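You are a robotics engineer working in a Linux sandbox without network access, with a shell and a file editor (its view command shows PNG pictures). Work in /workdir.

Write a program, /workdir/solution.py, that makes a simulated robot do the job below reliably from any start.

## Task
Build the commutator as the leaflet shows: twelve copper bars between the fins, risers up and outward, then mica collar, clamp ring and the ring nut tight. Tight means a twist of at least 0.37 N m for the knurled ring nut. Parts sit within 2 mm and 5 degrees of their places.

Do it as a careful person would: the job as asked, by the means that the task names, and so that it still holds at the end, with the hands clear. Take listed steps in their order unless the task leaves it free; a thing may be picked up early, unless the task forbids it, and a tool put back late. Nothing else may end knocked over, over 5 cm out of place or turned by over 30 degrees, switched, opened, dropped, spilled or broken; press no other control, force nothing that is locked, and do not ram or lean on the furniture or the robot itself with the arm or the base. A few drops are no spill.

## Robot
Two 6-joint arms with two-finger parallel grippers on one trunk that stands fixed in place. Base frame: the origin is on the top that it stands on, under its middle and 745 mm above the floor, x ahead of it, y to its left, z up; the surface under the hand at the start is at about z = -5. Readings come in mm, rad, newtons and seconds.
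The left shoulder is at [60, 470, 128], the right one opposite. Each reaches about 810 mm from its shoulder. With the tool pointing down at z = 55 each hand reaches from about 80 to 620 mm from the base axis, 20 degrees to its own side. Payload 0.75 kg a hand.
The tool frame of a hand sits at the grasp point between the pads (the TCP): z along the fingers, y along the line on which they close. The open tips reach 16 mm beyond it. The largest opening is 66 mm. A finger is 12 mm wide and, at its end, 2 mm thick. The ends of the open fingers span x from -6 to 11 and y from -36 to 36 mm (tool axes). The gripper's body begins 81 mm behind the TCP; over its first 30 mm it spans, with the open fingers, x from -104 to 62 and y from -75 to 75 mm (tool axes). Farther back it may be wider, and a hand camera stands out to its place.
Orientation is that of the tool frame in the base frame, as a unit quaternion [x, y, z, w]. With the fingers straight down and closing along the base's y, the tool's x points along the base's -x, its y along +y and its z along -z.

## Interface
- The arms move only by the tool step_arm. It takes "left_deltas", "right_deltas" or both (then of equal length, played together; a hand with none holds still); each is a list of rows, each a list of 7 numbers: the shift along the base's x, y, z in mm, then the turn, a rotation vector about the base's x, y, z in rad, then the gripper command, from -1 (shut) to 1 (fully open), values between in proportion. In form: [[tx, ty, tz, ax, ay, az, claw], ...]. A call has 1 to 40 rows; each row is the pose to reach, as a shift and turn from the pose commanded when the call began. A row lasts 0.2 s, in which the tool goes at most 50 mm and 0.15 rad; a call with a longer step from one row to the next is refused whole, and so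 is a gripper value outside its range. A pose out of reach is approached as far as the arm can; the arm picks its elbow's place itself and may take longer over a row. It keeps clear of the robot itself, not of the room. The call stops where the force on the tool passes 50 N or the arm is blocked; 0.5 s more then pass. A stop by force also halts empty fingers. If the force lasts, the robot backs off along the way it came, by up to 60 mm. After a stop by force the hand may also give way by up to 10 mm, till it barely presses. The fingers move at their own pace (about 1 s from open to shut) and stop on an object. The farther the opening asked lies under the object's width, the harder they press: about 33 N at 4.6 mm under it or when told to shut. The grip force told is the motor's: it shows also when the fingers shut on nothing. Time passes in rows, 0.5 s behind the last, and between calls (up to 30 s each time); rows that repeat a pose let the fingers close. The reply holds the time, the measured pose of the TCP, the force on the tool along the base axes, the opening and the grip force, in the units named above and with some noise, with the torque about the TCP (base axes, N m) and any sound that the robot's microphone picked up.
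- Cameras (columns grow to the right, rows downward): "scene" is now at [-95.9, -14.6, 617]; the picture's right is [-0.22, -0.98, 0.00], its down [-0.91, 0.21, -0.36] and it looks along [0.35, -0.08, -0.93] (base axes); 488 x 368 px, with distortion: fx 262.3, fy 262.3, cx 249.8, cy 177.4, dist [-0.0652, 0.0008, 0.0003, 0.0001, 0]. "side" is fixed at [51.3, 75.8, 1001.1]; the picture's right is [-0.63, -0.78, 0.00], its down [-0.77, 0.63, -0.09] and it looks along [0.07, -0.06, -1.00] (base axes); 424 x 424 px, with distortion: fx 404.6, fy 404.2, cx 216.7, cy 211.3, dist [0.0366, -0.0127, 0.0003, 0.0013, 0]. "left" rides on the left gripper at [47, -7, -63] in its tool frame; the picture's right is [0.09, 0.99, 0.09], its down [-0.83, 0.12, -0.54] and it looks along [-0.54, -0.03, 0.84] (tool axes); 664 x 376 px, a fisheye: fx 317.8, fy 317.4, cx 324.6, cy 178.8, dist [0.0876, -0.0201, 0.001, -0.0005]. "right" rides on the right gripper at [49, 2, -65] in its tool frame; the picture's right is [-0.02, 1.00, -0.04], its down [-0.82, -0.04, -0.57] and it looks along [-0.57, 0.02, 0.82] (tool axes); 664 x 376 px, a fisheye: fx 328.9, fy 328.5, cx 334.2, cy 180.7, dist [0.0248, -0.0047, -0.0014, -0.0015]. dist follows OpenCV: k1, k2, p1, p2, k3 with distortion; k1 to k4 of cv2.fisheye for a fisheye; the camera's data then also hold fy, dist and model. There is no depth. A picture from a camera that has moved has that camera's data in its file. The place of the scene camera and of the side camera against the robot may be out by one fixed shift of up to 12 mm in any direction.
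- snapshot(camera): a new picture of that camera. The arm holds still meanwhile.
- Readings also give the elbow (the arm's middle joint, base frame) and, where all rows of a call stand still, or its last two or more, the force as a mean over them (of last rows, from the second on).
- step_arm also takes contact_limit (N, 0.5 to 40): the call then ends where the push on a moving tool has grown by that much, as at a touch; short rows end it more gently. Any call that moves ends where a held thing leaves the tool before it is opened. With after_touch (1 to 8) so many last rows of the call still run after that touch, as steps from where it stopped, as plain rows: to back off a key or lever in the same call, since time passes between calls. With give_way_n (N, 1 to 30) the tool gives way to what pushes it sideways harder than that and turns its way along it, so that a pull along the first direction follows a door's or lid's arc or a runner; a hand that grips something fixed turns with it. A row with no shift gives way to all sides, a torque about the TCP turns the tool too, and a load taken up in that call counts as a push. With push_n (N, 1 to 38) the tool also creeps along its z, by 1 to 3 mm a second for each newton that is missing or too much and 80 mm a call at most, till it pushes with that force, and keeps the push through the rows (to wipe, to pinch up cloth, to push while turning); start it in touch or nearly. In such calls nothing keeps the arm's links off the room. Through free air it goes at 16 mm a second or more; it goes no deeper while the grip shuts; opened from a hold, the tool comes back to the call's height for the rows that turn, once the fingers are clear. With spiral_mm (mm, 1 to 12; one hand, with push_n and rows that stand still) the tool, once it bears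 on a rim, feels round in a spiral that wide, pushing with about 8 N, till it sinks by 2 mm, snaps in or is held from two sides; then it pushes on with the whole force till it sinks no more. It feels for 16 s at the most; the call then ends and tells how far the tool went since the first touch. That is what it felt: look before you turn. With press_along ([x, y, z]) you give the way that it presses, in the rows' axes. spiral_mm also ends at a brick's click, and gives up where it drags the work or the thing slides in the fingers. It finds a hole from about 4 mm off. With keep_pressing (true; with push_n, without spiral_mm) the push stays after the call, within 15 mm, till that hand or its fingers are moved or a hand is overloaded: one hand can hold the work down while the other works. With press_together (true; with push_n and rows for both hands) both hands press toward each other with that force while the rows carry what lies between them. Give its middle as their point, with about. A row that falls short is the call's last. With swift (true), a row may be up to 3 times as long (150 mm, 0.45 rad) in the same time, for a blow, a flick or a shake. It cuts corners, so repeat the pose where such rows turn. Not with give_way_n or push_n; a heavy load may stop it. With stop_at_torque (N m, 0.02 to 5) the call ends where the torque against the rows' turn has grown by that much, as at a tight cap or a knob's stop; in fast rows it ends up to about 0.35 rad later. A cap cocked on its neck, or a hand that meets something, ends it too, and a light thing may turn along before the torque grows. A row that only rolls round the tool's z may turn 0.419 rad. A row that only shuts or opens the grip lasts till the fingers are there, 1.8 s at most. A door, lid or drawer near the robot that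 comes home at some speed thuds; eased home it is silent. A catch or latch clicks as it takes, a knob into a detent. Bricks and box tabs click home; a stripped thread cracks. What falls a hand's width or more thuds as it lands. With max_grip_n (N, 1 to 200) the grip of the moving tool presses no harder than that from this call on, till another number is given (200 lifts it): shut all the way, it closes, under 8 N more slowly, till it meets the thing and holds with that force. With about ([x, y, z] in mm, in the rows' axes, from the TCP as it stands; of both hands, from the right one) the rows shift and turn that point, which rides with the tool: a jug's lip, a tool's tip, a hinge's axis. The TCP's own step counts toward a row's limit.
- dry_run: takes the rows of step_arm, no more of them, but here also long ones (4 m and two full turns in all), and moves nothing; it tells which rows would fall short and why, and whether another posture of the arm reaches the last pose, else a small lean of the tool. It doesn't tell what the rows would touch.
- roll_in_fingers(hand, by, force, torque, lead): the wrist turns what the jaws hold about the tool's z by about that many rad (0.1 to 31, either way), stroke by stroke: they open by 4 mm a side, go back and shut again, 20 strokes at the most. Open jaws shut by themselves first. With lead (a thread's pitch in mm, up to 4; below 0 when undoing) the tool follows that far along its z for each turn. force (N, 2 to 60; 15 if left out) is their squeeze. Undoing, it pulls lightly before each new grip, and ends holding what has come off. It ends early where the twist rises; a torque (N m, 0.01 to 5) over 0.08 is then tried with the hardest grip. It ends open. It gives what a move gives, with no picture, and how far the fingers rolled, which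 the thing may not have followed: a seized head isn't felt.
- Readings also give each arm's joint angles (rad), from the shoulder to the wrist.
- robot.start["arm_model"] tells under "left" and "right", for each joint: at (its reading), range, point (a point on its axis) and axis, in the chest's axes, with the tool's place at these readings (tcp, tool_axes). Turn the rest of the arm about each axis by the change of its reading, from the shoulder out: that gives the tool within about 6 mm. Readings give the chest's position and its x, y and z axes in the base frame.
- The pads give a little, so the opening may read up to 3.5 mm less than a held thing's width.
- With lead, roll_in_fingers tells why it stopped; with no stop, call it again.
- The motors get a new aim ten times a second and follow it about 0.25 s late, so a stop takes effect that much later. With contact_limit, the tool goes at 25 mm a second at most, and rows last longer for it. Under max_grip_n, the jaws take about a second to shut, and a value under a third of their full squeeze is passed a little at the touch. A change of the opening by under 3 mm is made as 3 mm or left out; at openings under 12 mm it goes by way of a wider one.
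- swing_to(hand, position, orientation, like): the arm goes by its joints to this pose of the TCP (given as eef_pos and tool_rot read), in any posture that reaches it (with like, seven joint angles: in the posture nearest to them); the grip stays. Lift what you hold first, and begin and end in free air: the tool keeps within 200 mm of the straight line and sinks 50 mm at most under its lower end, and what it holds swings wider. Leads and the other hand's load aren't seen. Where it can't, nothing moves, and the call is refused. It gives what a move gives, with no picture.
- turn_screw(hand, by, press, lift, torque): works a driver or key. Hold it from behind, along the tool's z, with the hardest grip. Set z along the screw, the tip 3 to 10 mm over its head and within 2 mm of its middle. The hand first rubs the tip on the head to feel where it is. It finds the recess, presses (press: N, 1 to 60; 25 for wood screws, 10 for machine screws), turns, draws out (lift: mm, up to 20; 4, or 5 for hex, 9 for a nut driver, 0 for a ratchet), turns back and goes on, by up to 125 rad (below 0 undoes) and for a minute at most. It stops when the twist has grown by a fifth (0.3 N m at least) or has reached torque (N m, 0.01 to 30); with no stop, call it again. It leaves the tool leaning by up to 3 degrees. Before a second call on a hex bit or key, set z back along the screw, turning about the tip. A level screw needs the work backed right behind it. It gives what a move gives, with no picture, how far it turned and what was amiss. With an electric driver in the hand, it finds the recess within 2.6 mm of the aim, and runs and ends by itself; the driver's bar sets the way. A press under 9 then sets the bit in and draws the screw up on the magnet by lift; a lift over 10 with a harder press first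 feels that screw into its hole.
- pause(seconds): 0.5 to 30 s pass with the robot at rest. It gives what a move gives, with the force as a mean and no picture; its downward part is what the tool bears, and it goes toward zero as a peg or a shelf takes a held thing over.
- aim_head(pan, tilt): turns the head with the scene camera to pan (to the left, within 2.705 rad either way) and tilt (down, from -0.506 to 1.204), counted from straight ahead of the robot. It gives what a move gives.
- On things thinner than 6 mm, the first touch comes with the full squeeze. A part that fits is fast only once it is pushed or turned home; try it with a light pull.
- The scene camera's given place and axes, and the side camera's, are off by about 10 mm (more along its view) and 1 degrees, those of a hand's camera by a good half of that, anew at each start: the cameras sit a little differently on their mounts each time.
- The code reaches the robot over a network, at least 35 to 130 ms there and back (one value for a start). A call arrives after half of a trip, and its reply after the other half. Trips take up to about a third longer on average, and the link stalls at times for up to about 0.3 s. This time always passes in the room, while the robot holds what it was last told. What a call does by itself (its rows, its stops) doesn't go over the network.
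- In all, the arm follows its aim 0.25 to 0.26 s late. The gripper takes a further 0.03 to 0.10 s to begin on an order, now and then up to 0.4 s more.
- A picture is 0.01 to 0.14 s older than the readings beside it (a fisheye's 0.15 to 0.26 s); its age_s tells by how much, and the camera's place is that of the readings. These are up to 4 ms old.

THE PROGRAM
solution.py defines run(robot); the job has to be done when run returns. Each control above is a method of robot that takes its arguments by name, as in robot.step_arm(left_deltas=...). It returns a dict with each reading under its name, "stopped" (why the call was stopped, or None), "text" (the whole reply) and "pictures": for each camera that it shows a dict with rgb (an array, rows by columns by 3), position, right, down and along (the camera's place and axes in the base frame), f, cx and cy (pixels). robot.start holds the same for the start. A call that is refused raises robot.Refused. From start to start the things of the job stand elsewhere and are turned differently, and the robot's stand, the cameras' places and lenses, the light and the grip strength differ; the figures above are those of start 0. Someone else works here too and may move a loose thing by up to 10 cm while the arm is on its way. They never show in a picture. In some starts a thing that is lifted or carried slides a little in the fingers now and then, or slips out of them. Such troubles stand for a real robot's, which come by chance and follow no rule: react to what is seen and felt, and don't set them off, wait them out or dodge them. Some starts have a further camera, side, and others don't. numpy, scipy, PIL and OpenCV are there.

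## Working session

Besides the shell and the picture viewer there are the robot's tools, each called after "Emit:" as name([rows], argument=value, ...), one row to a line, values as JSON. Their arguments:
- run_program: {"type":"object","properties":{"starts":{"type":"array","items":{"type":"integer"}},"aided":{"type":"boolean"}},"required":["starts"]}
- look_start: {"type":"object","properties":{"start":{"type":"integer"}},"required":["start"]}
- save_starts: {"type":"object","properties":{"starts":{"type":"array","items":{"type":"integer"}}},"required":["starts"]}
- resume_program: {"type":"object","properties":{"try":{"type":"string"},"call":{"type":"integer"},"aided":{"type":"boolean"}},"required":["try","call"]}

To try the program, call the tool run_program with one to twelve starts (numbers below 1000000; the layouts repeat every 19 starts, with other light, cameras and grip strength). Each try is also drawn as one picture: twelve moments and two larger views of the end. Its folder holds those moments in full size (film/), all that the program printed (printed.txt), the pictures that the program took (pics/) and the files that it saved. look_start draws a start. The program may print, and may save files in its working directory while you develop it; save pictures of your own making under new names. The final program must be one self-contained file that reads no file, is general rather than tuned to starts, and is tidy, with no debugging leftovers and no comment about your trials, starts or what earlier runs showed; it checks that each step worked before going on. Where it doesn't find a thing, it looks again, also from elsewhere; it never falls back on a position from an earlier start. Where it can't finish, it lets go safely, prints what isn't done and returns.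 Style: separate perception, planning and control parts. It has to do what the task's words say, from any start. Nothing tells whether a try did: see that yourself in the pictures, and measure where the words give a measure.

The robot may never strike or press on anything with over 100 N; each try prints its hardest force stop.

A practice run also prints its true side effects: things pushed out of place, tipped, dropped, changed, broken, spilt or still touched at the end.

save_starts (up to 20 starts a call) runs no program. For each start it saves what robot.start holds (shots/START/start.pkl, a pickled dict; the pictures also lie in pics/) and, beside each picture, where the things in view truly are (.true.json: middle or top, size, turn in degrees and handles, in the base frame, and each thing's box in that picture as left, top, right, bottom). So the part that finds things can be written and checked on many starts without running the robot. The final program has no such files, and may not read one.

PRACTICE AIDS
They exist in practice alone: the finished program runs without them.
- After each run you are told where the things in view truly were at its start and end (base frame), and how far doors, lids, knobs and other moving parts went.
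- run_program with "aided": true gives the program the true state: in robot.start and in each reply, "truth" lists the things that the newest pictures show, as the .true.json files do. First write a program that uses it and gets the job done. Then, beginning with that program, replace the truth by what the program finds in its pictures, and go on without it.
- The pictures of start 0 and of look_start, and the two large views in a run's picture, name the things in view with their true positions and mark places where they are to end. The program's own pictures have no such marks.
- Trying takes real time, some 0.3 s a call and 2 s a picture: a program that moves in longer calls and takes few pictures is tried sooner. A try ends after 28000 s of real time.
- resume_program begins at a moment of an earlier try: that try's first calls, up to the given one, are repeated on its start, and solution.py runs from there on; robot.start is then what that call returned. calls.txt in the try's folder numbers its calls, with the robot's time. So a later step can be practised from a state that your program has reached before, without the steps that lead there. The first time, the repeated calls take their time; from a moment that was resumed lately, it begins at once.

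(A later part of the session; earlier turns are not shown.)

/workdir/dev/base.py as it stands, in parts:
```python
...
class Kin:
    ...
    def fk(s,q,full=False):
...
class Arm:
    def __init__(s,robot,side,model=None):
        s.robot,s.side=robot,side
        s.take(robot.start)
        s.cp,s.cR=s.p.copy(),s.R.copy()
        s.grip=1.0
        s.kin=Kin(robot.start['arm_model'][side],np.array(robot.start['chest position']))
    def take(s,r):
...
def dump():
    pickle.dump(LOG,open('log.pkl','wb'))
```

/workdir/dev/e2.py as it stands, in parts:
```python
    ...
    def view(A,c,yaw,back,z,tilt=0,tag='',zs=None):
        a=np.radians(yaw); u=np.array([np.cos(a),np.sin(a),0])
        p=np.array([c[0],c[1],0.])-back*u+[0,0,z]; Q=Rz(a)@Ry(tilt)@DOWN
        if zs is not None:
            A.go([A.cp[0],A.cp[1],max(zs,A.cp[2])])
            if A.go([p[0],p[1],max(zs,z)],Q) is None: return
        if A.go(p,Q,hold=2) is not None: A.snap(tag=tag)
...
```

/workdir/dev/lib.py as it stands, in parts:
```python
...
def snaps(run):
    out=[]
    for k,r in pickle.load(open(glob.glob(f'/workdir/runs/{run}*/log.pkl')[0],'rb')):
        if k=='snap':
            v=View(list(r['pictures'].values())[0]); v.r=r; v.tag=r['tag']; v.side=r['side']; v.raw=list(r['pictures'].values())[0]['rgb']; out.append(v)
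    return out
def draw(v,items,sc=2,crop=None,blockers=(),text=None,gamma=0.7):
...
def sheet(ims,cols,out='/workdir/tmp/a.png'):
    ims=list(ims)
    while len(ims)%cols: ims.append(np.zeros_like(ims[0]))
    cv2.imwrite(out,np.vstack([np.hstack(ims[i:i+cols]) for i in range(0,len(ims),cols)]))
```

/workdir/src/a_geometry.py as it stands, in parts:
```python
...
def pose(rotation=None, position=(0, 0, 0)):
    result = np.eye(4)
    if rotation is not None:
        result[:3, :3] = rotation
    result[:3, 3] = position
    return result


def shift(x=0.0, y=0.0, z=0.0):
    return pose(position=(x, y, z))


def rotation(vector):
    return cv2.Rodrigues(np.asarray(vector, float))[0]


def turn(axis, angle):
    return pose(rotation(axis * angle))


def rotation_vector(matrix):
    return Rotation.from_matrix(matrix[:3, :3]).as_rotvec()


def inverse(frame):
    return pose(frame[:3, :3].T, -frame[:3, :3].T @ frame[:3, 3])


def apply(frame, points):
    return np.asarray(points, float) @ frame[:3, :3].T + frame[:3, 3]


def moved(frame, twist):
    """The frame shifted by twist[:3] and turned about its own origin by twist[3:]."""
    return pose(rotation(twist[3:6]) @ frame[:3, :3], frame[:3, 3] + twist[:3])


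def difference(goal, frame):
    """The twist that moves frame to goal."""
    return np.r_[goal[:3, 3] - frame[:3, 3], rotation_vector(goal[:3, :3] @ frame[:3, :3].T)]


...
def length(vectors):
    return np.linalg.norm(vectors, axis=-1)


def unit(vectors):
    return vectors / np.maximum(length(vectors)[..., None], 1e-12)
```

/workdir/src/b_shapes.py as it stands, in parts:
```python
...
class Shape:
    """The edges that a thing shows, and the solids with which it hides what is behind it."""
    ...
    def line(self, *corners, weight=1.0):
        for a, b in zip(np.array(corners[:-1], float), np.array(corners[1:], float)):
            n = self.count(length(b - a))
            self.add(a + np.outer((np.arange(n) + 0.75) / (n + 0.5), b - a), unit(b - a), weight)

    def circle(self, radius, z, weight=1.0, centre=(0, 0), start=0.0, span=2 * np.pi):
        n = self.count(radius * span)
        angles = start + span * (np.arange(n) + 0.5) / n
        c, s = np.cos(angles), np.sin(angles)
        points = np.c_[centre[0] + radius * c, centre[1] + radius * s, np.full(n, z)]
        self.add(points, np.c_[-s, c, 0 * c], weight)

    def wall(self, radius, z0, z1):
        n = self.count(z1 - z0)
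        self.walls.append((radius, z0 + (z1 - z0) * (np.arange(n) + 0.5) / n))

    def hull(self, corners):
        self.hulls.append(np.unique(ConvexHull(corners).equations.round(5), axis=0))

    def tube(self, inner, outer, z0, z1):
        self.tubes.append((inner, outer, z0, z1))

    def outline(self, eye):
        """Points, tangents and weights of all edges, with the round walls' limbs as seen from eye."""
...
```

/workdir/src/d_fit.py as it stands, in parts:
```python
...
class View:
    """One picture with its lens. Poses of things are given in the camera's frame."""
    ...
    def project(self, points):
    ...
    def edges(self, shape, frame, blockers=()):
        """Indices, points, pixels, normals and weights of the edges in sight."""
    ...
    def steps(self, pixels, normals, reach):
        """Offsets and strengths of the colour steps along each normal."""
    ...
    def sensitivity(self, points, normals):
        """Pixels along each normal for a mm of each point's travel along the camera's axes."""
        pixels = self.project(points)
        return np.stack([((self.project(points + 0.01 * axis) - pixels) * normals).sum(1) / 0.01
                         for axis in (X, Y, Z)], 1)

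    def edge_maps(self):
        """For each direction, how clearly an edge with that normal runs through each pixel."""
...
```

View /workdir/tmp/a.png

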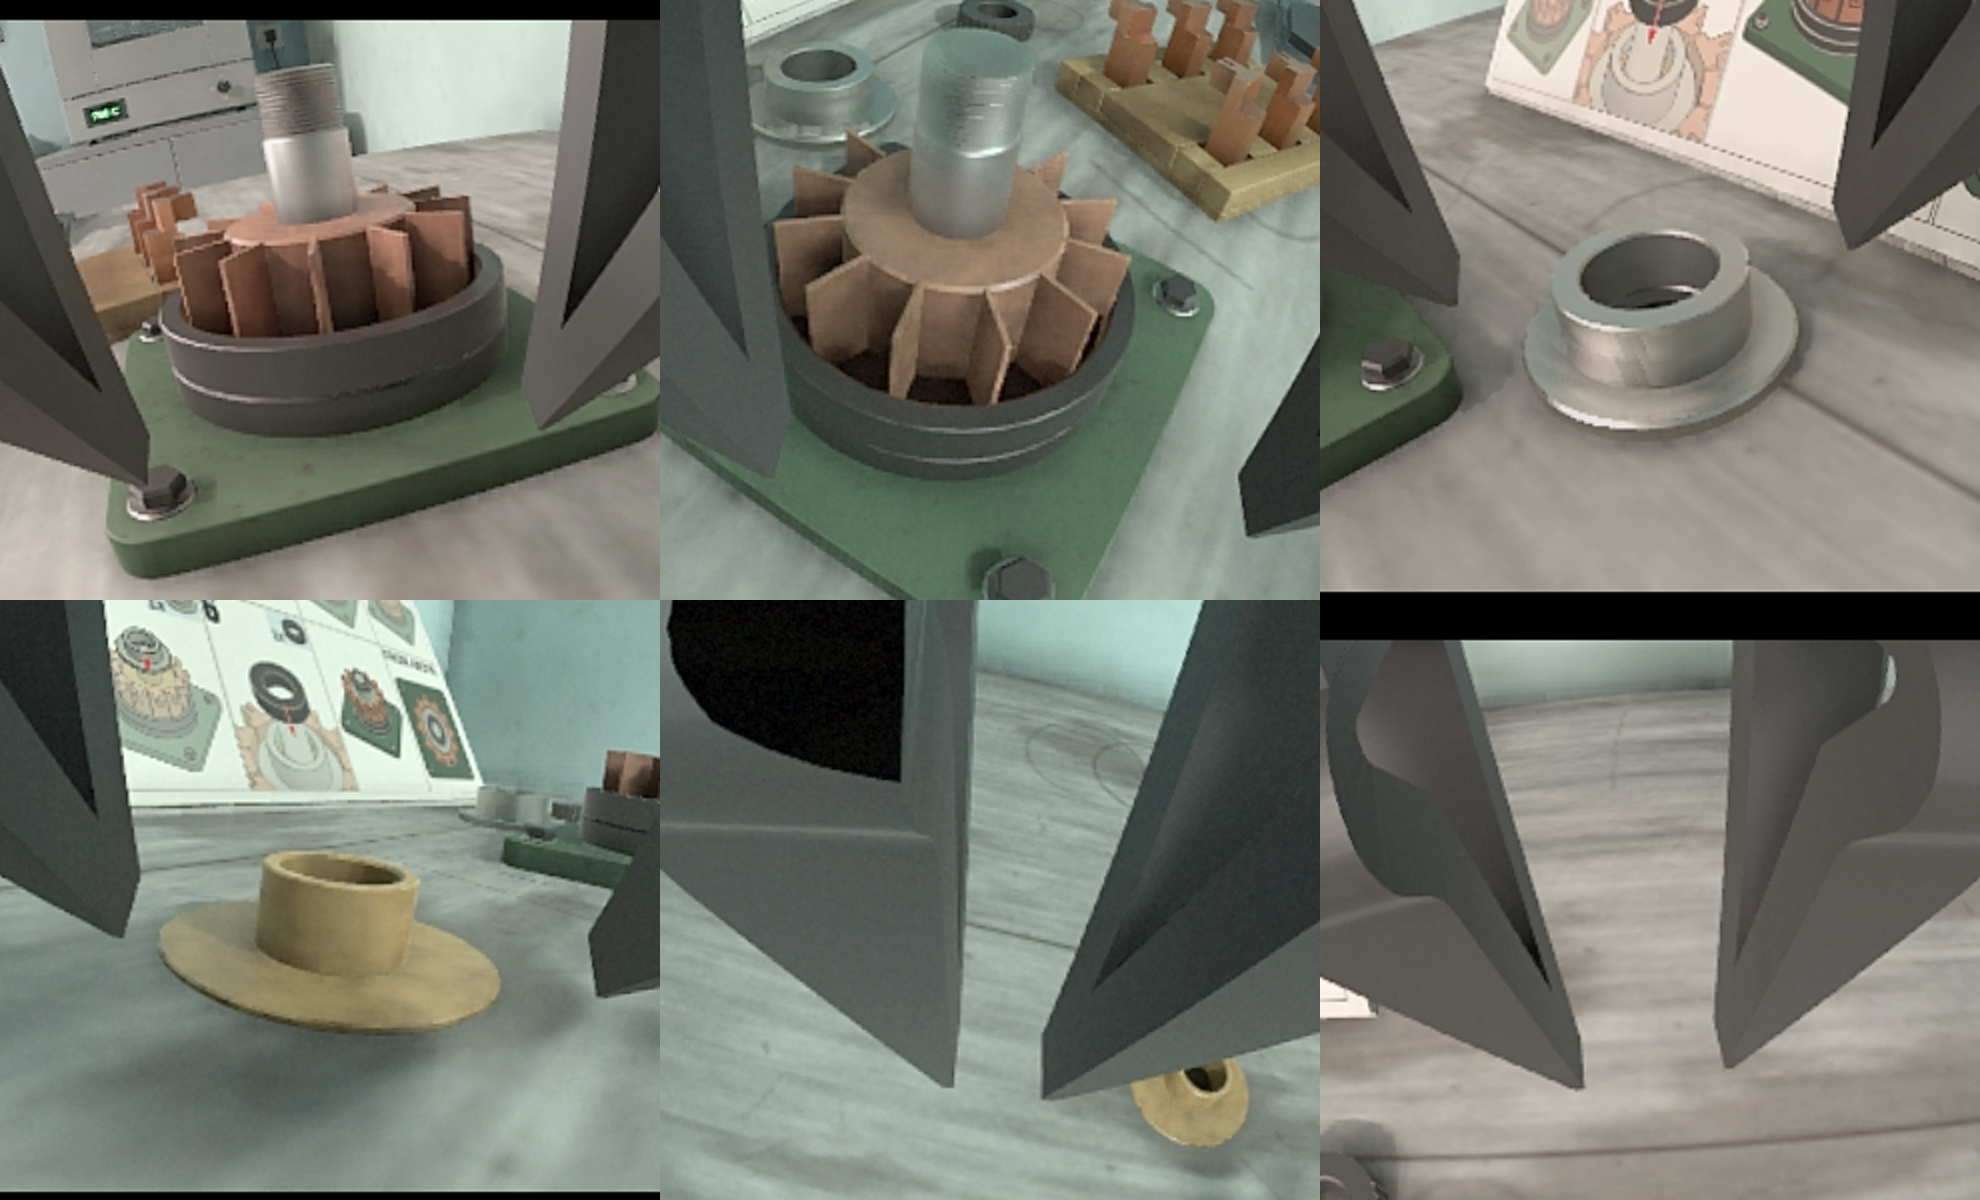

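```bash
cd /workdir; cat >> src/d_fit.py <<'E'
class Fit:
    """A shape's pose in the camera's frame, the share of its edges that the picture bears out,
    how much edge was in sight, and how well each of its own six directions is known."""

    def __init__(self, frame, score=0.0, sight=0.0, information=None):
        self.frame, self.score, self.sight = frame, score, sight
        self.information = np.zeros((6, 6)) if information is None else information


def stepped(frame, twist):
    """The frame moved by a twist that is given in its own axes."""
    return frame @ pose(rotation(twist[3:6]), twist[:3])


def attraction(offsets, strength, expected, width):
    """For each edge sample, where the steps near its expected offset pull it, and how firmly."""
    pull = strength * np.exp(-0.5 * ((offsets - expected[:, None]) / width) ** 2)
    total = pull.sum(1)
    return (pull * offsets).sum(1) / np.maximum(total, 1e-9), total / (total + 0.25), pull.max(1)


def refine(view, shape, start, doubt, blockers=(), prior=None, widths=(3.0, 1.5, 0.9)):
    """Draws the shape's edges onto the picture's. doubt: how far off the prior pose may be."""
    prior = start if prior is None else prior
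    stiffness = np.diag(1 / np.asarray(doubt, float) ** 2)
    fit = Fit(start)
    for width in widths:
        frame = fit.frame
        _, points, pixels, normals, weights = view.edges(shape, frame, blockers)
        if len(points) < 12:
            return Fit(start)
        offsets, strength = view.steps(pixels, normals, np.ceil(3 * width))
        along = view.sensitivity(points, normals) @ frame[:3, :3]
        jacobian = np.c_[along, np.cross(apply(inverse(frame), points), along)]
        back = difference(inverse(frame) @ prior, np.eye(4))
        twist = np.zeros(6)
        for _ in range(10):
            target, firmness, support = attraction(offsets, strength, jacobian @ twist, width)
            weighted = jacobian.T * (weights * firmness / (2 * width) ** 2)
            twist = np.linalg.solve(weighted @ jacobian + stiffness, weighted @ target + stiffness @ back)
        fit = Fit(stepped(frame, twist), weights @ support / weights.sum(), weights.sum(), weighted @ jacobian)
    return fit


def grid(*spans):
    """All combinations of steps along several (direction, half extent, step) spans."""
    points = np.zeros((1, 3))
    for direction, extent, step in spans:
        count = int(extent / step)
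        points = (points[:, None] + np.outer(np.arange(-count, count + 1) * step, direction)).reshape(-1, 3)
    return points


def sweep(view, shape, frame, travels, blockers=(), samples=160):
    """How well the shape's edges lie on the picture's after each of the travels."""
    _, points, pixels, normals, weights = view.edges(shape, frame, blockers)
    if len(points) < 12:
        return np.zeros(len(travels))
    chosen = np.searchsorted(np.cumsum(weights), (np.arange(samples) + 0.5) / samples * weights.sum())
    chosen, repeats = np.unique(chosen, return_counts=True)
    points, pixels, normals = points[chosen], pixels[chosen], normals[chosen]
    bins = np.round(np.arctan2(normals[:, 1], normals[:, 0]) / np.pi * View.BINS).astype(int) % View.BINS
    rates = np.stack([view.project(points + axis / 2) - view.project(points - axis / 2) for axis in (X, Y, Z)], 1)
    places = travels.astype(np.float32) @ rates.astype(np.float32) + pixels[:, None].astype(np.float32)
    total = np.zeros(len(travels))
    for k in np.unique(bins):
        total += repeats[bins == k] @ cv2.remap(view.edge_maps()[k], places[bins == k], None, cv2.INTER_NEAREST)
    return total / samples


def locate(view, shape, expected, doubt, blockers=(), keep=4):
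    """Finds a shape within about twice the doubt of its expected pose."""
    distance = length(expected[:3, 3])
    ray = expected[:3, 3] / distance
    side = unit(np.cross(ray, Y))
    pixel = distance / view.focal[0]
    radius = length(shape.points[:, :2]).mean()
    spread = 2 * max(doubt[:3])
    step = max(2 * pixel, spread / 30)
    across = grid((side, spread, step), (np.cross(ray, side), spread, step))
    candidates = []
    for spin in grid((Z, min(2 * doubt[5], np.pi), 4 * pixel / radius)):
        for depth in grid((ray, spread, 4 * pixel * distance / radius)):
            frame = shift(*depth) @ expected @ pose(rotation(spin))
            scores = sweep(view, shape, frame, across, blockers)
            strain = (((across + depth) @ expected[:3, :3] / (np.array(doubt[:3]) + 4 * pixel)) ** 2).sum(1)
            scores -= 0.002 * strain
            candidates.append((scores.max(), shift(*across[scores.argmax()]) @ frame))
    starts = [frame for _, frame in sorted(candidates, key=lambda c: -c[0])[:keep]]
    fits = [refine(view, shape, frame, doubt, blockers, expected) for frame in starts]
    return max(fits, key=lambda fit: fit.score * fit.sight / (fit.sight + 10))


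E
cat > dev/hubba.py <<'E'
exec(open('/workdir/dev/lib.py').read())
P=dict(core=25.5,coretop=36,fin_r=43,fin_t=0.8,fin_z=34,fin_z0=34,cup_in=44.5,cup_out=50,cup_top=12,seam=0.,disc_r=50,plate_z=-10,plate_b=-20,plate=64,corner=10,shaft=11.5,shaft_z=56,thread=11,top=72,bolt=52,washer=7.5,washer_z=-9)
def hub_shape(p):
    s=Shape(2.0)
    s.circle(p['core'],p['coretop']); s.tube(0,p['core'],0,p['coretop'])
    for k in range(12):
        F=turn(Z,(k+.5)*30*DEG); t=p['fin_t']
        for y in (-t,t):
            s.line(*apply(F,[[p['core'],y,p['fin_z0']],[p['fin_r'],y,p['fin_z']],[p['fin_r'],y,10]]))
        s.hull(apply(F,list(itertools.product((20,p['fin_r']),(-t,t),(0,min(p['fin_z'],p['fin_z0']))))))
    s.circle(p['cup_in'],p['cup_top']); s.circle(p['cup_out'],p['cup_top']); s.circle(p['disc_r'],p['plate_z']); s.circle(p['disc_r'],p['seam'],weight=.3)
    s.circle(p['core'],p.get('floor',0),weight=.5)
    s.wall(p['cup_out'],p['plate_z'],p['cup_top']); s.tube(p['cup_in'],min(p['disc_r'],p['cup_out']),0,p['cup_top']); s.tube(0,p['disc_r'],p['plate_z'],-2)
    s.wall(p['shaft'],p['coretop'],p['shaft_z']); s.wall(p['thread'],p['shaft_z'],p['top']); s.circle(p['shaft'],p['coretop']); s.circle(p['shaft'],p['shaft_z']); s.circle(p['thread'],p['top'])
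    s.tube(0,p['shaft'],0,p['shaft_z']); s.tube(0,p['thread'],0,p['top'])
    a,c=p['plate'],p['corner']; cs=[]
    for k in range(4):
        F=turn(Z,k*90*DEG+p.get('pyaw',0))
        for z in (p['plate_z'],p['plate_b']):
            s.line(*apply(F,[[a,c-a,z],[a,a-c,z]]))
            s.circle(c,z,centre=apply(F,[a-c,a-c,0])[:2],start=k*90*DEG,span=90*DEG)
            cs+=list(apply(F,[[a-c+c*np.cos(u),a-c+c*np.sin(u),z] for u in np.linspace(0,np.pi/2,4)]))
        s.circle(p['washer'],p['washer_z'],centre=apply(F,[p['bolt'],p['bolt'],0])[:2])
    s.hull(cs)
    return s
def finger_block(gap):
    s=Shape()
    for sg in (-1,1):
        s.hull([[x,sg*(gap/2+y),z] for x,y,z in [(-6,0,16),(6,0,16),(-6,2,16),(6,2,16),(-20,0,-60),(20,0,-60),(-20,40,-40),(20,40,-40),(20,0,-40),(20,40,-60),(-20,40,-60)]])
    return s
def fblock(v,m=4):
    return (finger_block(v.r['gap']),inverse(v.given)@pose(v.r['R'],v.r['p']),m)
def bundle(make,P,obs,free,widths=(3,2,1.5,1,1,0.8),sig=3,verbose=True):
    """obs: list of [view, frame, blockers]; frames are updated in place"""
    for width in widths:
        counts=[]; orig=Shape.count
        def rec(self,e): n=orig(self,e); counts.append(n); return n
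        Shape.count=rec; sh=make(P); alts=[]
        for k in free:
            it=iter(counts); Shape.count=lambda self,e: next(it)
            alts.append(make(dict(P,**{k:P[k]+0.01})))
        Shape.count=orig
        data=[]
        for v,fr,bl in obs:
            idx,pts,px,nr,w=v.edges(sh,fr,bl); off,st=v.steps(px,nr,np.ceil(3*width))
            al=v.sensitivity(pts,nr)@fr[:3,:3]; eye=inverse(fr)[:3,3]; own=sh.outline(eye)[0][idx]
            Jp=np.stack([((a.outline(eye)[0][idx]-own)*al).sum(1)/0.01 for a in alts],1)
            data.append((np.c_[al,np.cross(own,al),Jp],off,st,w))
        n=len(obs); m=len(free); x=np.zeros(6*n+m)
        for it in range(12):
            H=np.diag(np.r_[np.tile([1/25,1/25,1/25,100,100,100],n),np.full(m,1/sig**2)]); g=np.zeros(len(x)); sc=[]
            for i,(J,off,st,w) in enumerate(data):
                ii=np.r_[6*i:6*i+6,6*n:6*n+m]
                t,f,su=attraction(off,st,J@x[ii],width); W=J.T*(w*f/width**2)
                H[np.ix_(ii,ii)]+=W@J; g[ii]+=W@t; sc.append(w@su/w.sum())
            x=np.linalg.solve(H,g)
        for i,o in enumerate(obs): o[1]=stepped(o[1],x[6*i:6*i+6])
        for j,k in enumerate(free): P[k]=float(P[k]+x[6*n+j])
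    if verbose: print(np.round(sc,2)); print({k:round(v,2) for k,v in P.items()})
if __name__=='__main__':
    V=[v for v in snaps('005') if v.tag=='hub']; del V[12]
    sh=hub_shape(P); obs=[]
    for v in V:
        t=time.time()
        f=locate(v,sh,inverse(v.given)@shift(262,-43,12)@turn(Z,-7*DEG),[12,12,12,.1,.1,.08],[fblock(v)])
        W=v.given@f.frame
        print(v.side,round(f.score,2),W[:3,3].round(1),np.degrees(rotation_vector(W)).round(1),round(time.time()-t,2)); obs.append([v,f.frame,[fblock(v)]])
    sheet([draw(v,[(sh,fr)],1.5,(400,400),bl) for v,fr,bl in obs],5)
E
python3 dev/hubba.py
```

```text
right 0.5 [260.2 -34.2  15.6] [ 1.1  3.6 -4.9] 0.41
right 0.44 [258.9 -27.7  20.5] [ 2.9  0.1 -3.3] 0.4
right 0.48 [264.5 -30.   18.8] [ 1.7  2.4 -5.4] 0.42
right 0.45 [264.4 -40.4  19.5] [-1.2  0.4 -4.4] 0.42
right 0.53 [265.3 -34.9  21. ] [ 2.7  0.1 -5.3] 0.4
right 0.48 [253.2 -42.3  23.4] [ 0.5  0.9 -5.5] 0.41
right 0.49 [261.  -46.5  23.5] [ 1.6 -1.5 -5.8] 0.41
right 0.49 [262.5 -41.7  18. ] [-0.1 -1.5 -5. ] 0.4
right 0.49 [266.4 -43.6  15.8] [ 0.2 -5.5 -4.5] 0.43
right 0.47 [260.9 -39.4  21. ] [ 1.4  1.2 -4.6] 0.39
right 0.54 [259.6 -36.1  19.8] [ 2.2  0.9 -4.8] 0.37
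right 0.49 [264.3 -40.   19.2] [-2.1 -0.8 -6.1] 0.36
left 0.49 [251.2 -35.4  23.3] [ 2.8  2.9 -5.1] 0.37
left 0.46 [259.7 -23.5  20.8] [ 2.6  0.1 -5.3] 0.37
left 0.46 [273.9 -21.5  21.5] [ 1.3 -0.2 -5.1] 0.37
```

View /workdir/tmp/a.png

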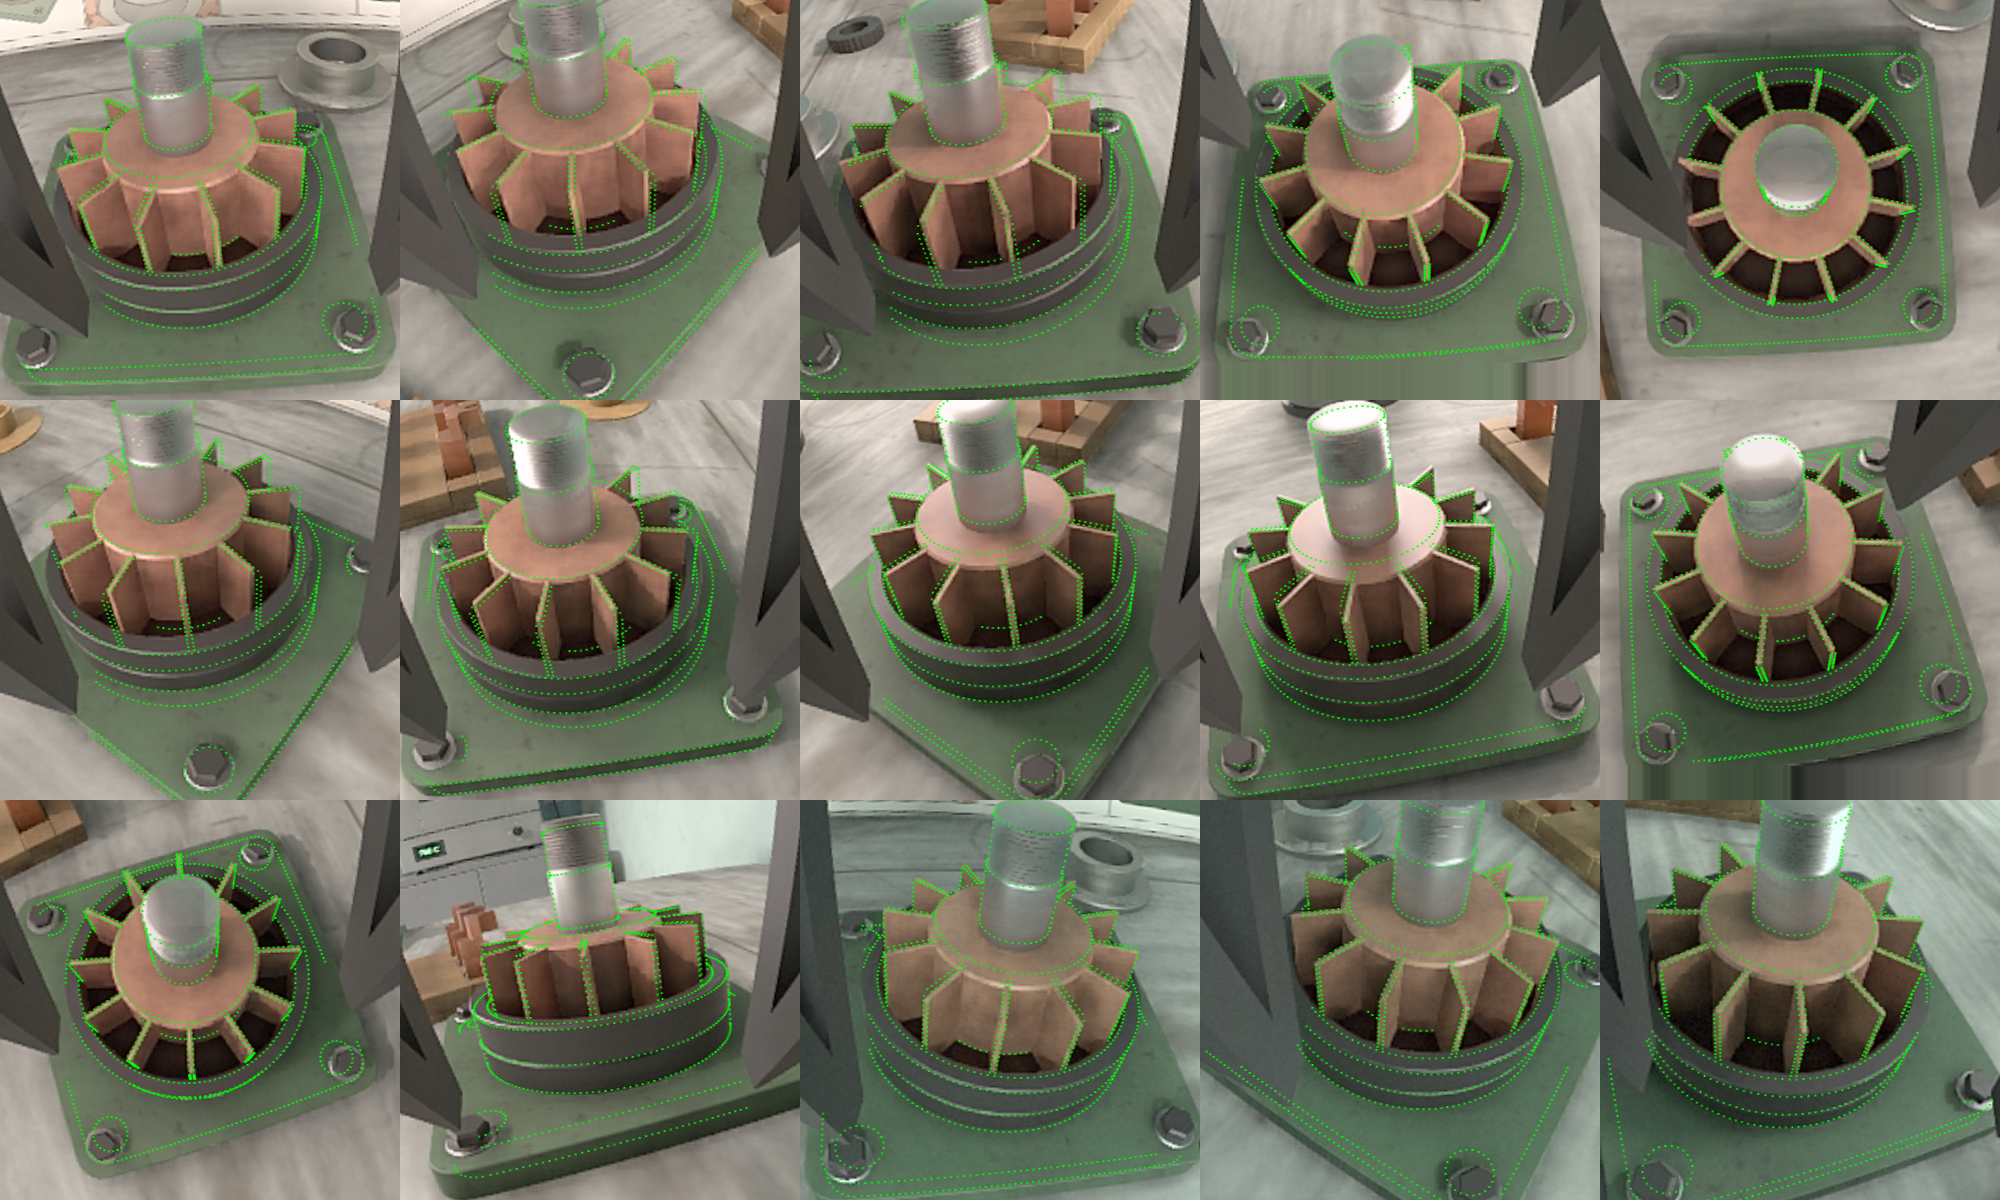

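```bash
cd /workdir; cat > dev/hubba2.py <<'E'
__name__='x'
exec(open('/workdir/dev/hubba.py').read())
V=[v for v in snaps('005') if v.tag=='hub']; del V[12]
P.update(plate=70,bolt=55,floor=0,pyaw=0)
free=[k for k in P if k not in('core','coretop','pyaw')]
for rnd in range(3):
    sh=hub_shape(P); obs=[]
    for v in V:
        f=locate(v,sh,inverse(v.given)@shift(262,-38,20)@turn(Z,-5*DEG),[8,8,8,.1,.1,.02],[fblock(v)])
        f=refine(v,sh,f.frame,[8,8,8,.1,.1,.05],[fblock(v)],widths=(6,4,3,2))
        obs.append([v,f.frame,[fblock(v)]])
    bundle(hub_shape,P,obs,free,widths=(4,3,2,2,1.5,1.5,1,1,.8))
for v,fr,_ in obs:
    W=v.given@fr; print(v.side,W[:3,3].round(1),np.degrees(rotation_vector(W)).round(1))
sh=hub_shape(P)
pickle.dump((P,[o[1] for o in obs]),open('tmp/hub6.pkl','wb'))
sheet([draw(v,[(sh,fr)],2,(620,520),bl) for v,fr,bl in [obs[i] for i in (0,4,6,7,11,14)]],3)
E
python3 dev/hubba2.py
```

```text
[0.65 0.61 0.65 0.66 0.62 0.67 0.67 0.7  0.65 0.7  0.64 0.68 0.63 0.64 0.67]
{'core': 25.5, 'coretop': 36, 'fin_r': 40.42, 'fin_t': -0.0, 'fin_z': 35.66, 'fin_z0': 35.68, 'cup_in': 40.81, 'cup_out': 46.85, 'cup_top': 18.91, 'seam': 4.98, 'disc_r': 46.43, 'plate_z': -3.79, 'plate_b': -13.62, 'plate': 65.04, 'corner': 10.76, 'shaft': 10.64, 'shaft_z': 58.12, 'thread': 10.44, 'top': 74.32, 'bolt': 52.77, 'washer': 6.56, 'washer_z': -0.38, 'floor': 7.25, 'pyaw': 0}
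[0.65 0.6  0.65 0.66 0.63 0.67 0.66 0.7  0.65 0.7  0.64 0.68 0.63 0.65 0.67]
{'core': 25.5, 'coretop': 36, 'fin_r': 40.41, 'fin_t': -0.0, 'fin_z': 35.68, 'fin_z0': 35.68, 'cup_in': 40.82, 'cup_out': 46.83, 'cup_top': 18.93, 'seam': 4.99, 'disc_r': 46.42, 'plate_z': -3.76, 'plate_b': -13.58, 'plate': 65.02, 'corner': 10.74, 'shaft': 10.63, 'shaft_z': 58.13, 'thread': 10.44, 'top': 74.31, 'bolt': 52.75, 'washer': 6.53, 'washer_z': -0.31, 'floor': 7.29, 'pyaw': 0}
[0.65 0.6  0.65 0.66 0.63 0.67 0.66 0.7  0.65 0.7  0.64 0.68 0.63 0.64 0.67]
{'core': 25.5, 'coretop': 36, 'fin_r': 40.41, 'fin_t': 0.0, 'fin_z': 35.68, 'fin_z0': 35.68, 'cup_in': 40.82, 'cup_out': 46.83, 'cup_top': 18.93, 'seam': 5.0, 'disc_r': 46.42, 'plate_z': -3.75, 'plate_b': -13.57, 'plate': 65.01, 'corner': 10.75, 'shaft': 10.64, 'shaft_z': 58.13, 'thread': 10.44, 'top': 74.31, 'bolt': 52.74, 'washer': 6.54, 'washer_z': -0.3, 'floor': 7.3, 'pyaw': 0}
right [251.7 -34.5  20.2] [ 1.5  0.6 -4.9]
right [257.7 -28.6  18.6] [ 1.5  1.  -5.1]
right [266.1 -29.   17.5] [ 1.4  0.4 -4.6]
right [264.4 -33.7  24.5] [ 1.6  0.5 -4.7]
right [264.1 -35.   26.8] [ 2.6  0.3 -6.4]
right [252.5 -41.9  21.8] [ 1.3  0.4 -5.1]
right [259.  -47.5  22.2] [ 1.4  0.2 -4.8]
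right [268.  -48.5  21.8] [ 1.4  0.1 -4.8]
right [273.6 -44.   20.3] [ 1.4  0.2 -4.6]
right [266.3 -40.1  26. ] [ 1.5  0.3 -4.6]
right [258.4 -40.3  26.7] [ 1.2  1.4 -3.8]
right [260.1 -51.6  19.9] [ 1.6 -1.  -5.1]
left [244.3 -32.3  27.1] [ 2.3  0.  -5. ]
left [256.9 -15.1  26. ] [ 2.  -0.5 -5.4]
left [278.5 -14.3  26.4] [ 1.5 -0.5 -5.2]
```

View /workdir/tmp/a.png

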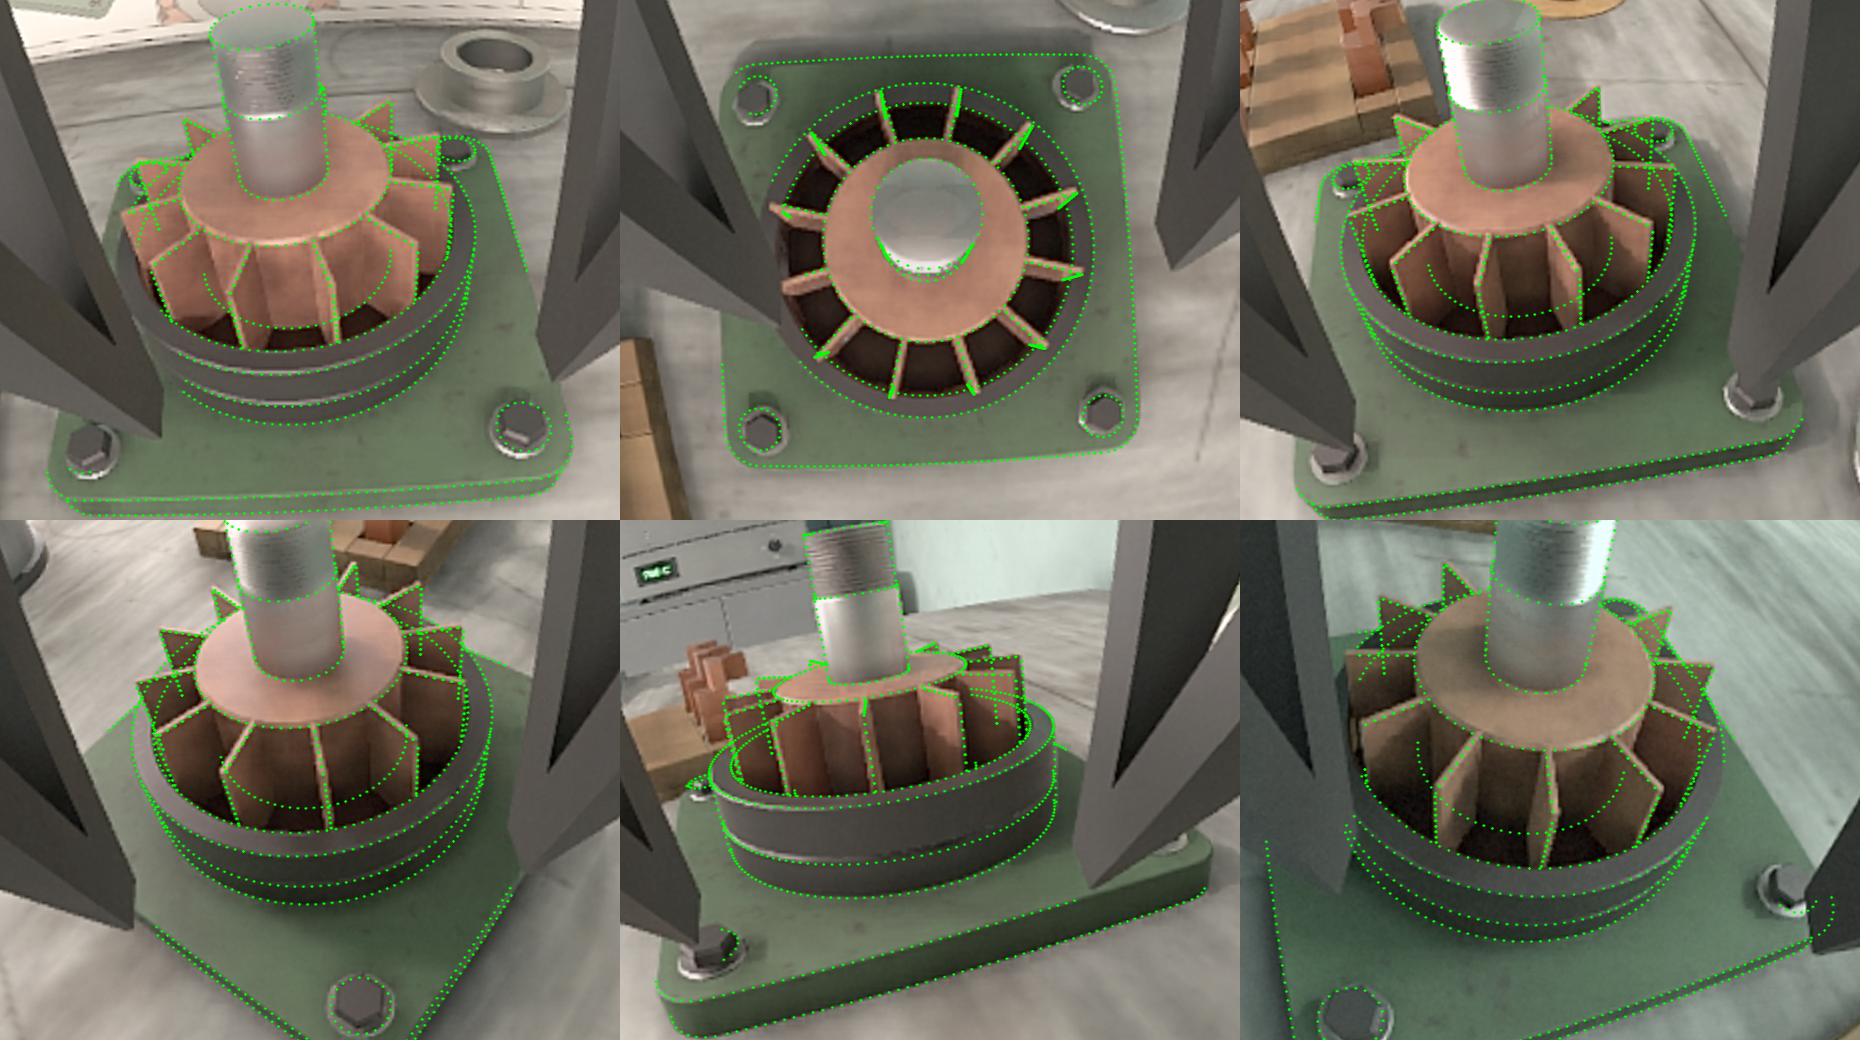

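```bash
cd /workdir; cat > dev/hubba3.py <<'E'
__name__='x'
exec(open('/workdir/dev/hubba.py').read())
V=[v for v in snaps('005') if v.tag=='hub']; del V[12]
P,frs=pickle.load(open('tmp/hub6.pkl','rb'))
P.update(fin_t=0.6,washer=7.6,washer_z=-2.7,floor=6)
obs=[[v,fr,[fblock(v)]] for v,fr in zip(V,frs)]
free=[k for k in P if k not in('core','coretop')]
bundle(hub_shape,P,obs,[k for k in free if k!='fin_t'],widths=(1.5,1,1,.8))
bundle(hub_shape,P,obs,free,widths=(.8,.7,.6,.6))
pickle.dump((P,[o[1] for o in obs]),open('tmp/hub6b.pkl','wb'))
from scipy.optimize import least_squares
exec(open('dev/base.py').read().split('STD=')[0].replace('DOWN=','DOWN3='))
st=pickle.load(open('shots/6/start.pkl','rb'))
kin=Kin(st['arm_model']['right'],np.array(st['chest position']))
O=[o for o in obs if o[0].side=='right']
for v,fr,_ in O:
    p,R=kin.fk(v.r['q']); T=pose(v.r['R'],v.r['p']); print(difference(T,pose(R,p))*[1,1,1,57,57,57], (inverse(T)@v.given)[:3,3])
def res(x):
    H=moved(shift(262,-43,12),x[:6]); out=[]
    for v,fr,_ in O:
        p,R=kin.fk(v.r['q']); dq=np.zeros(7); dq[kin.J]=x[13:19]; p2,R2=kin.fk(v.r['q']+dq)
        C=stepped(pose(R2,p2)@inverse(pose(R,p))@v.given,x[6:12])
        f=fr.copy(); f[:3,3]*=1+x[12]
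        out.append(difference(C@f,H)*[1,1,1,100,100,100])
    return np.r_[np.ravel(out),x[3:5]*1000,x[6:9]/30,x[9:12]*10,x[13:19]*10]
r=least_squares(res,np.zeros(19)); x=r.x
print(x[:3],np.degrees(x[3:6]),'cam',x[6:9],np.degrees(x[9:12]),'scale',x[12],'dq',np.degrees(x[13:19])); print(r.fun[:6*len(O)].reshape(-1,6).round(1))
E
python3 dev/hubba3.py
```

```text
[0.72 0.69 0.74 0.7  0.7  0.73 0.73 0.73 0.7  0.74 0.72 0.7  0.71 0.71 0.73]
{'core': 25.5, 'coretop': 36, 'fin_r': 40.02, 'fin_t': 0.6, 'fin_z': 36.48, 'fin_z0': 36.53, 'cup_in': 40.69, 'cup_out': 46.77, 'cup_top': 18.92, 'seam': 5.11, 'disc_r': 46.29, 'plate_z': -3.58, 'plate_b': -13.3, 'plate': 64.83, 'corner': 10.73, 'shaft': 10.64, 'shaft_z': 57.95, 'thread': 10.42, 'top': 74.14, 'bolt': 52.05, 'washer': 7.62, 'washer_z': -2.57, 'floor': 7.48, 'pyaw': -0.0}
[0.68 0.64 0.69 0.66 0.68 0.68 0.69 0.7  0.66 0.7  0.69 0.61 0.67 0.66 0.69]
{'core': 25.5, 'coretop': 36, 'fin_r': 39.91, 'fin_t': 0.83, 'fin_z': 36.57, 'fin_z0': 36.6, 'cup_in': 40.74, 'cup_out': 46.87, 'cup_top': 18.93, 'seam': 4.91, 'disc_r': 46.32, 'plate_z': -3.67, 'plate_b': -13.32, 'plate': 64.92, 'corner': 10.72, 'shaft': 10.66, 'shaft_z': 58.0, 'thread': 10.43, 'top': 74.23, 'bolt': 52.11, 'washer': 7.68, 'washer_z': -2.5, 'floor': 7.45, 'pyaw': 0.0}
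[-0.493  0.458 -0.163  0.041  0.079  0.186] [ 51.603   4.554 -67.565]
[ 0.268 -0.151  0.111 -0.038 -0.024  0.05 ] [ 51.194   4.306 -67.729]
[-0.392  0.4    0.402  0.071 -0.035  0.095] [ 51.221   4.467 -67.73 ]
[ 0.173 -0.101  0.195  0.018  0.026 -0.029] [ 51.517   4.394 -67.625]
[-0.457  0.205 -0.392 -0.003 -0.03   0.045] [ 51.473   4.21  -68.066]
[ 0.419 -0.32  -0.081 -0.087 -0.112  0.063] [ 51.495   4.446 -67.648]
[-0.088  0.181  0.615  0.024 -0.009  0.091] [ 51.114   4.375 -67.653]
[-0.034 -0.054 -0.04   0.07   0.042 -0.001] [ 51.364   4.008 -67.811]
[ 0.187 -0.195  0.148  0.043  0.06  -0.1  ] [ 51.264   4.369 -67.588]
[-0.242  0.125 -0.723 -0.029  0.1    0.045] [ 51.245   4.386 -67.927]
[-0.314 -0.082  0.243 -0.071 -0.016  0.035] [ 51.467   4.095 -67.875]
[ 0.539  0.485  0.693  0.201 -0.062  0.066] [ 51.26    4.531 -67.695]
[ 1.891 -2.924 -6.769] [ 0.001  0.005 -7.261] cam [ 0.804 -2.656 -9.216] [-0.41  -0.799  1.057] scale 0.14042011345577637 dq [ 0.    -0.019  0.747 -0.814  0.524  1.368]
[[-0.2  0.1  0.   0.   0.1 -0. ]
 [ 0.1  0.   0.   0.1  0.3  0.1]
 [ 0.   0.1  0.1  0.  -0.1  0.1]
 [ 0.2  0.  -0.2  0.1 -0.1  0. ]
 [-0.  -0.3 -0.2 -0.1 -0.1 -0.1]
 [-0.2 -0.1  0.3  0.2  0.1  0.1]
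 [-0.1  0.2 -0.1  0.1  0.  -0.1]
 [ 0.1 -0.1 -0.1  0.   0.  -0.1]
 [-0.3 -0.1 -0.1  0.   0.3  0.1]
 [-0.   0.1  0.3  0.   0.2  0. ]
 [ 0.3  0.   0.1 -0.1  0.1  0.1]
 [ 0.2  0.1 -0.2 -0.1  0.  -0.1]]
```

```bash
cd /workdir; cat > dev/fingba.py <<'E'
__name__='x'
exec(open('/workdir/dev/hubba.py').read())
FP=dict(xf=-4,xn=5,zt=16,zf=16,y0=0,th=1.5,far=-10,near=18,outx=16,outy=20,apx=1,apz=0,rf=-7,rn=8,ys=0)
def finger_shape(p,gap):
    s=Shape(1.2)
    for sg in (-1,1):
        def pt(x,y,z): return [x,sg*(gap/2+p['y0']+y),z]
        s.line(pt(p['far'],p['ys'],-24),pt(p['xf'],0,p['zf']),pt(p['xn'],0,p['zt']),pt(p['xn'],p['th'],p['zt']),pt(p['outx'],p['outy'],-24))
        s.line(pt(p['xn'],0,p['zt']),pt(p['near'],p['ys'],-24),weight=.5)
        s.line(pt(p['rf'],p['ys'],-24),pt(p['apx'],p['ys']*(16-p['apz'])/40,p['apz']),pt(p['rn'],p['ys'],-24),weight=.5)
    return s
def startviews(n=39):
    V=[]
    for s in range(n):
        d=pickle.load(open(f'/workdir/shots/{s}/start.pkl','rb'))
        for h in ('left','right'):
            v=View(d['pictures'][h]); v.tool=pose(Rotation.from_quat(d[h+'_tool_rot']).as_matrix(),d[h+'_eef_pos']); v.gap=d[h+'_finger_gap']; v.name=f'{s}{h[0]}'; V.append(v)
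    return V
E
cat > tmp/t.py <<'E'
exec(open('/workdir/dev/fingba.py').read())
V=startviews(7)
sheet([draw(v,[(finger_shape(FP,v.gap),inverse(v.given)@v.tool)],1.5,gamma=.45) for v in [V[i] for i in (1,3,12,13)]],2)
E
python3 tmp/t.py
```

```text
(no output)
```

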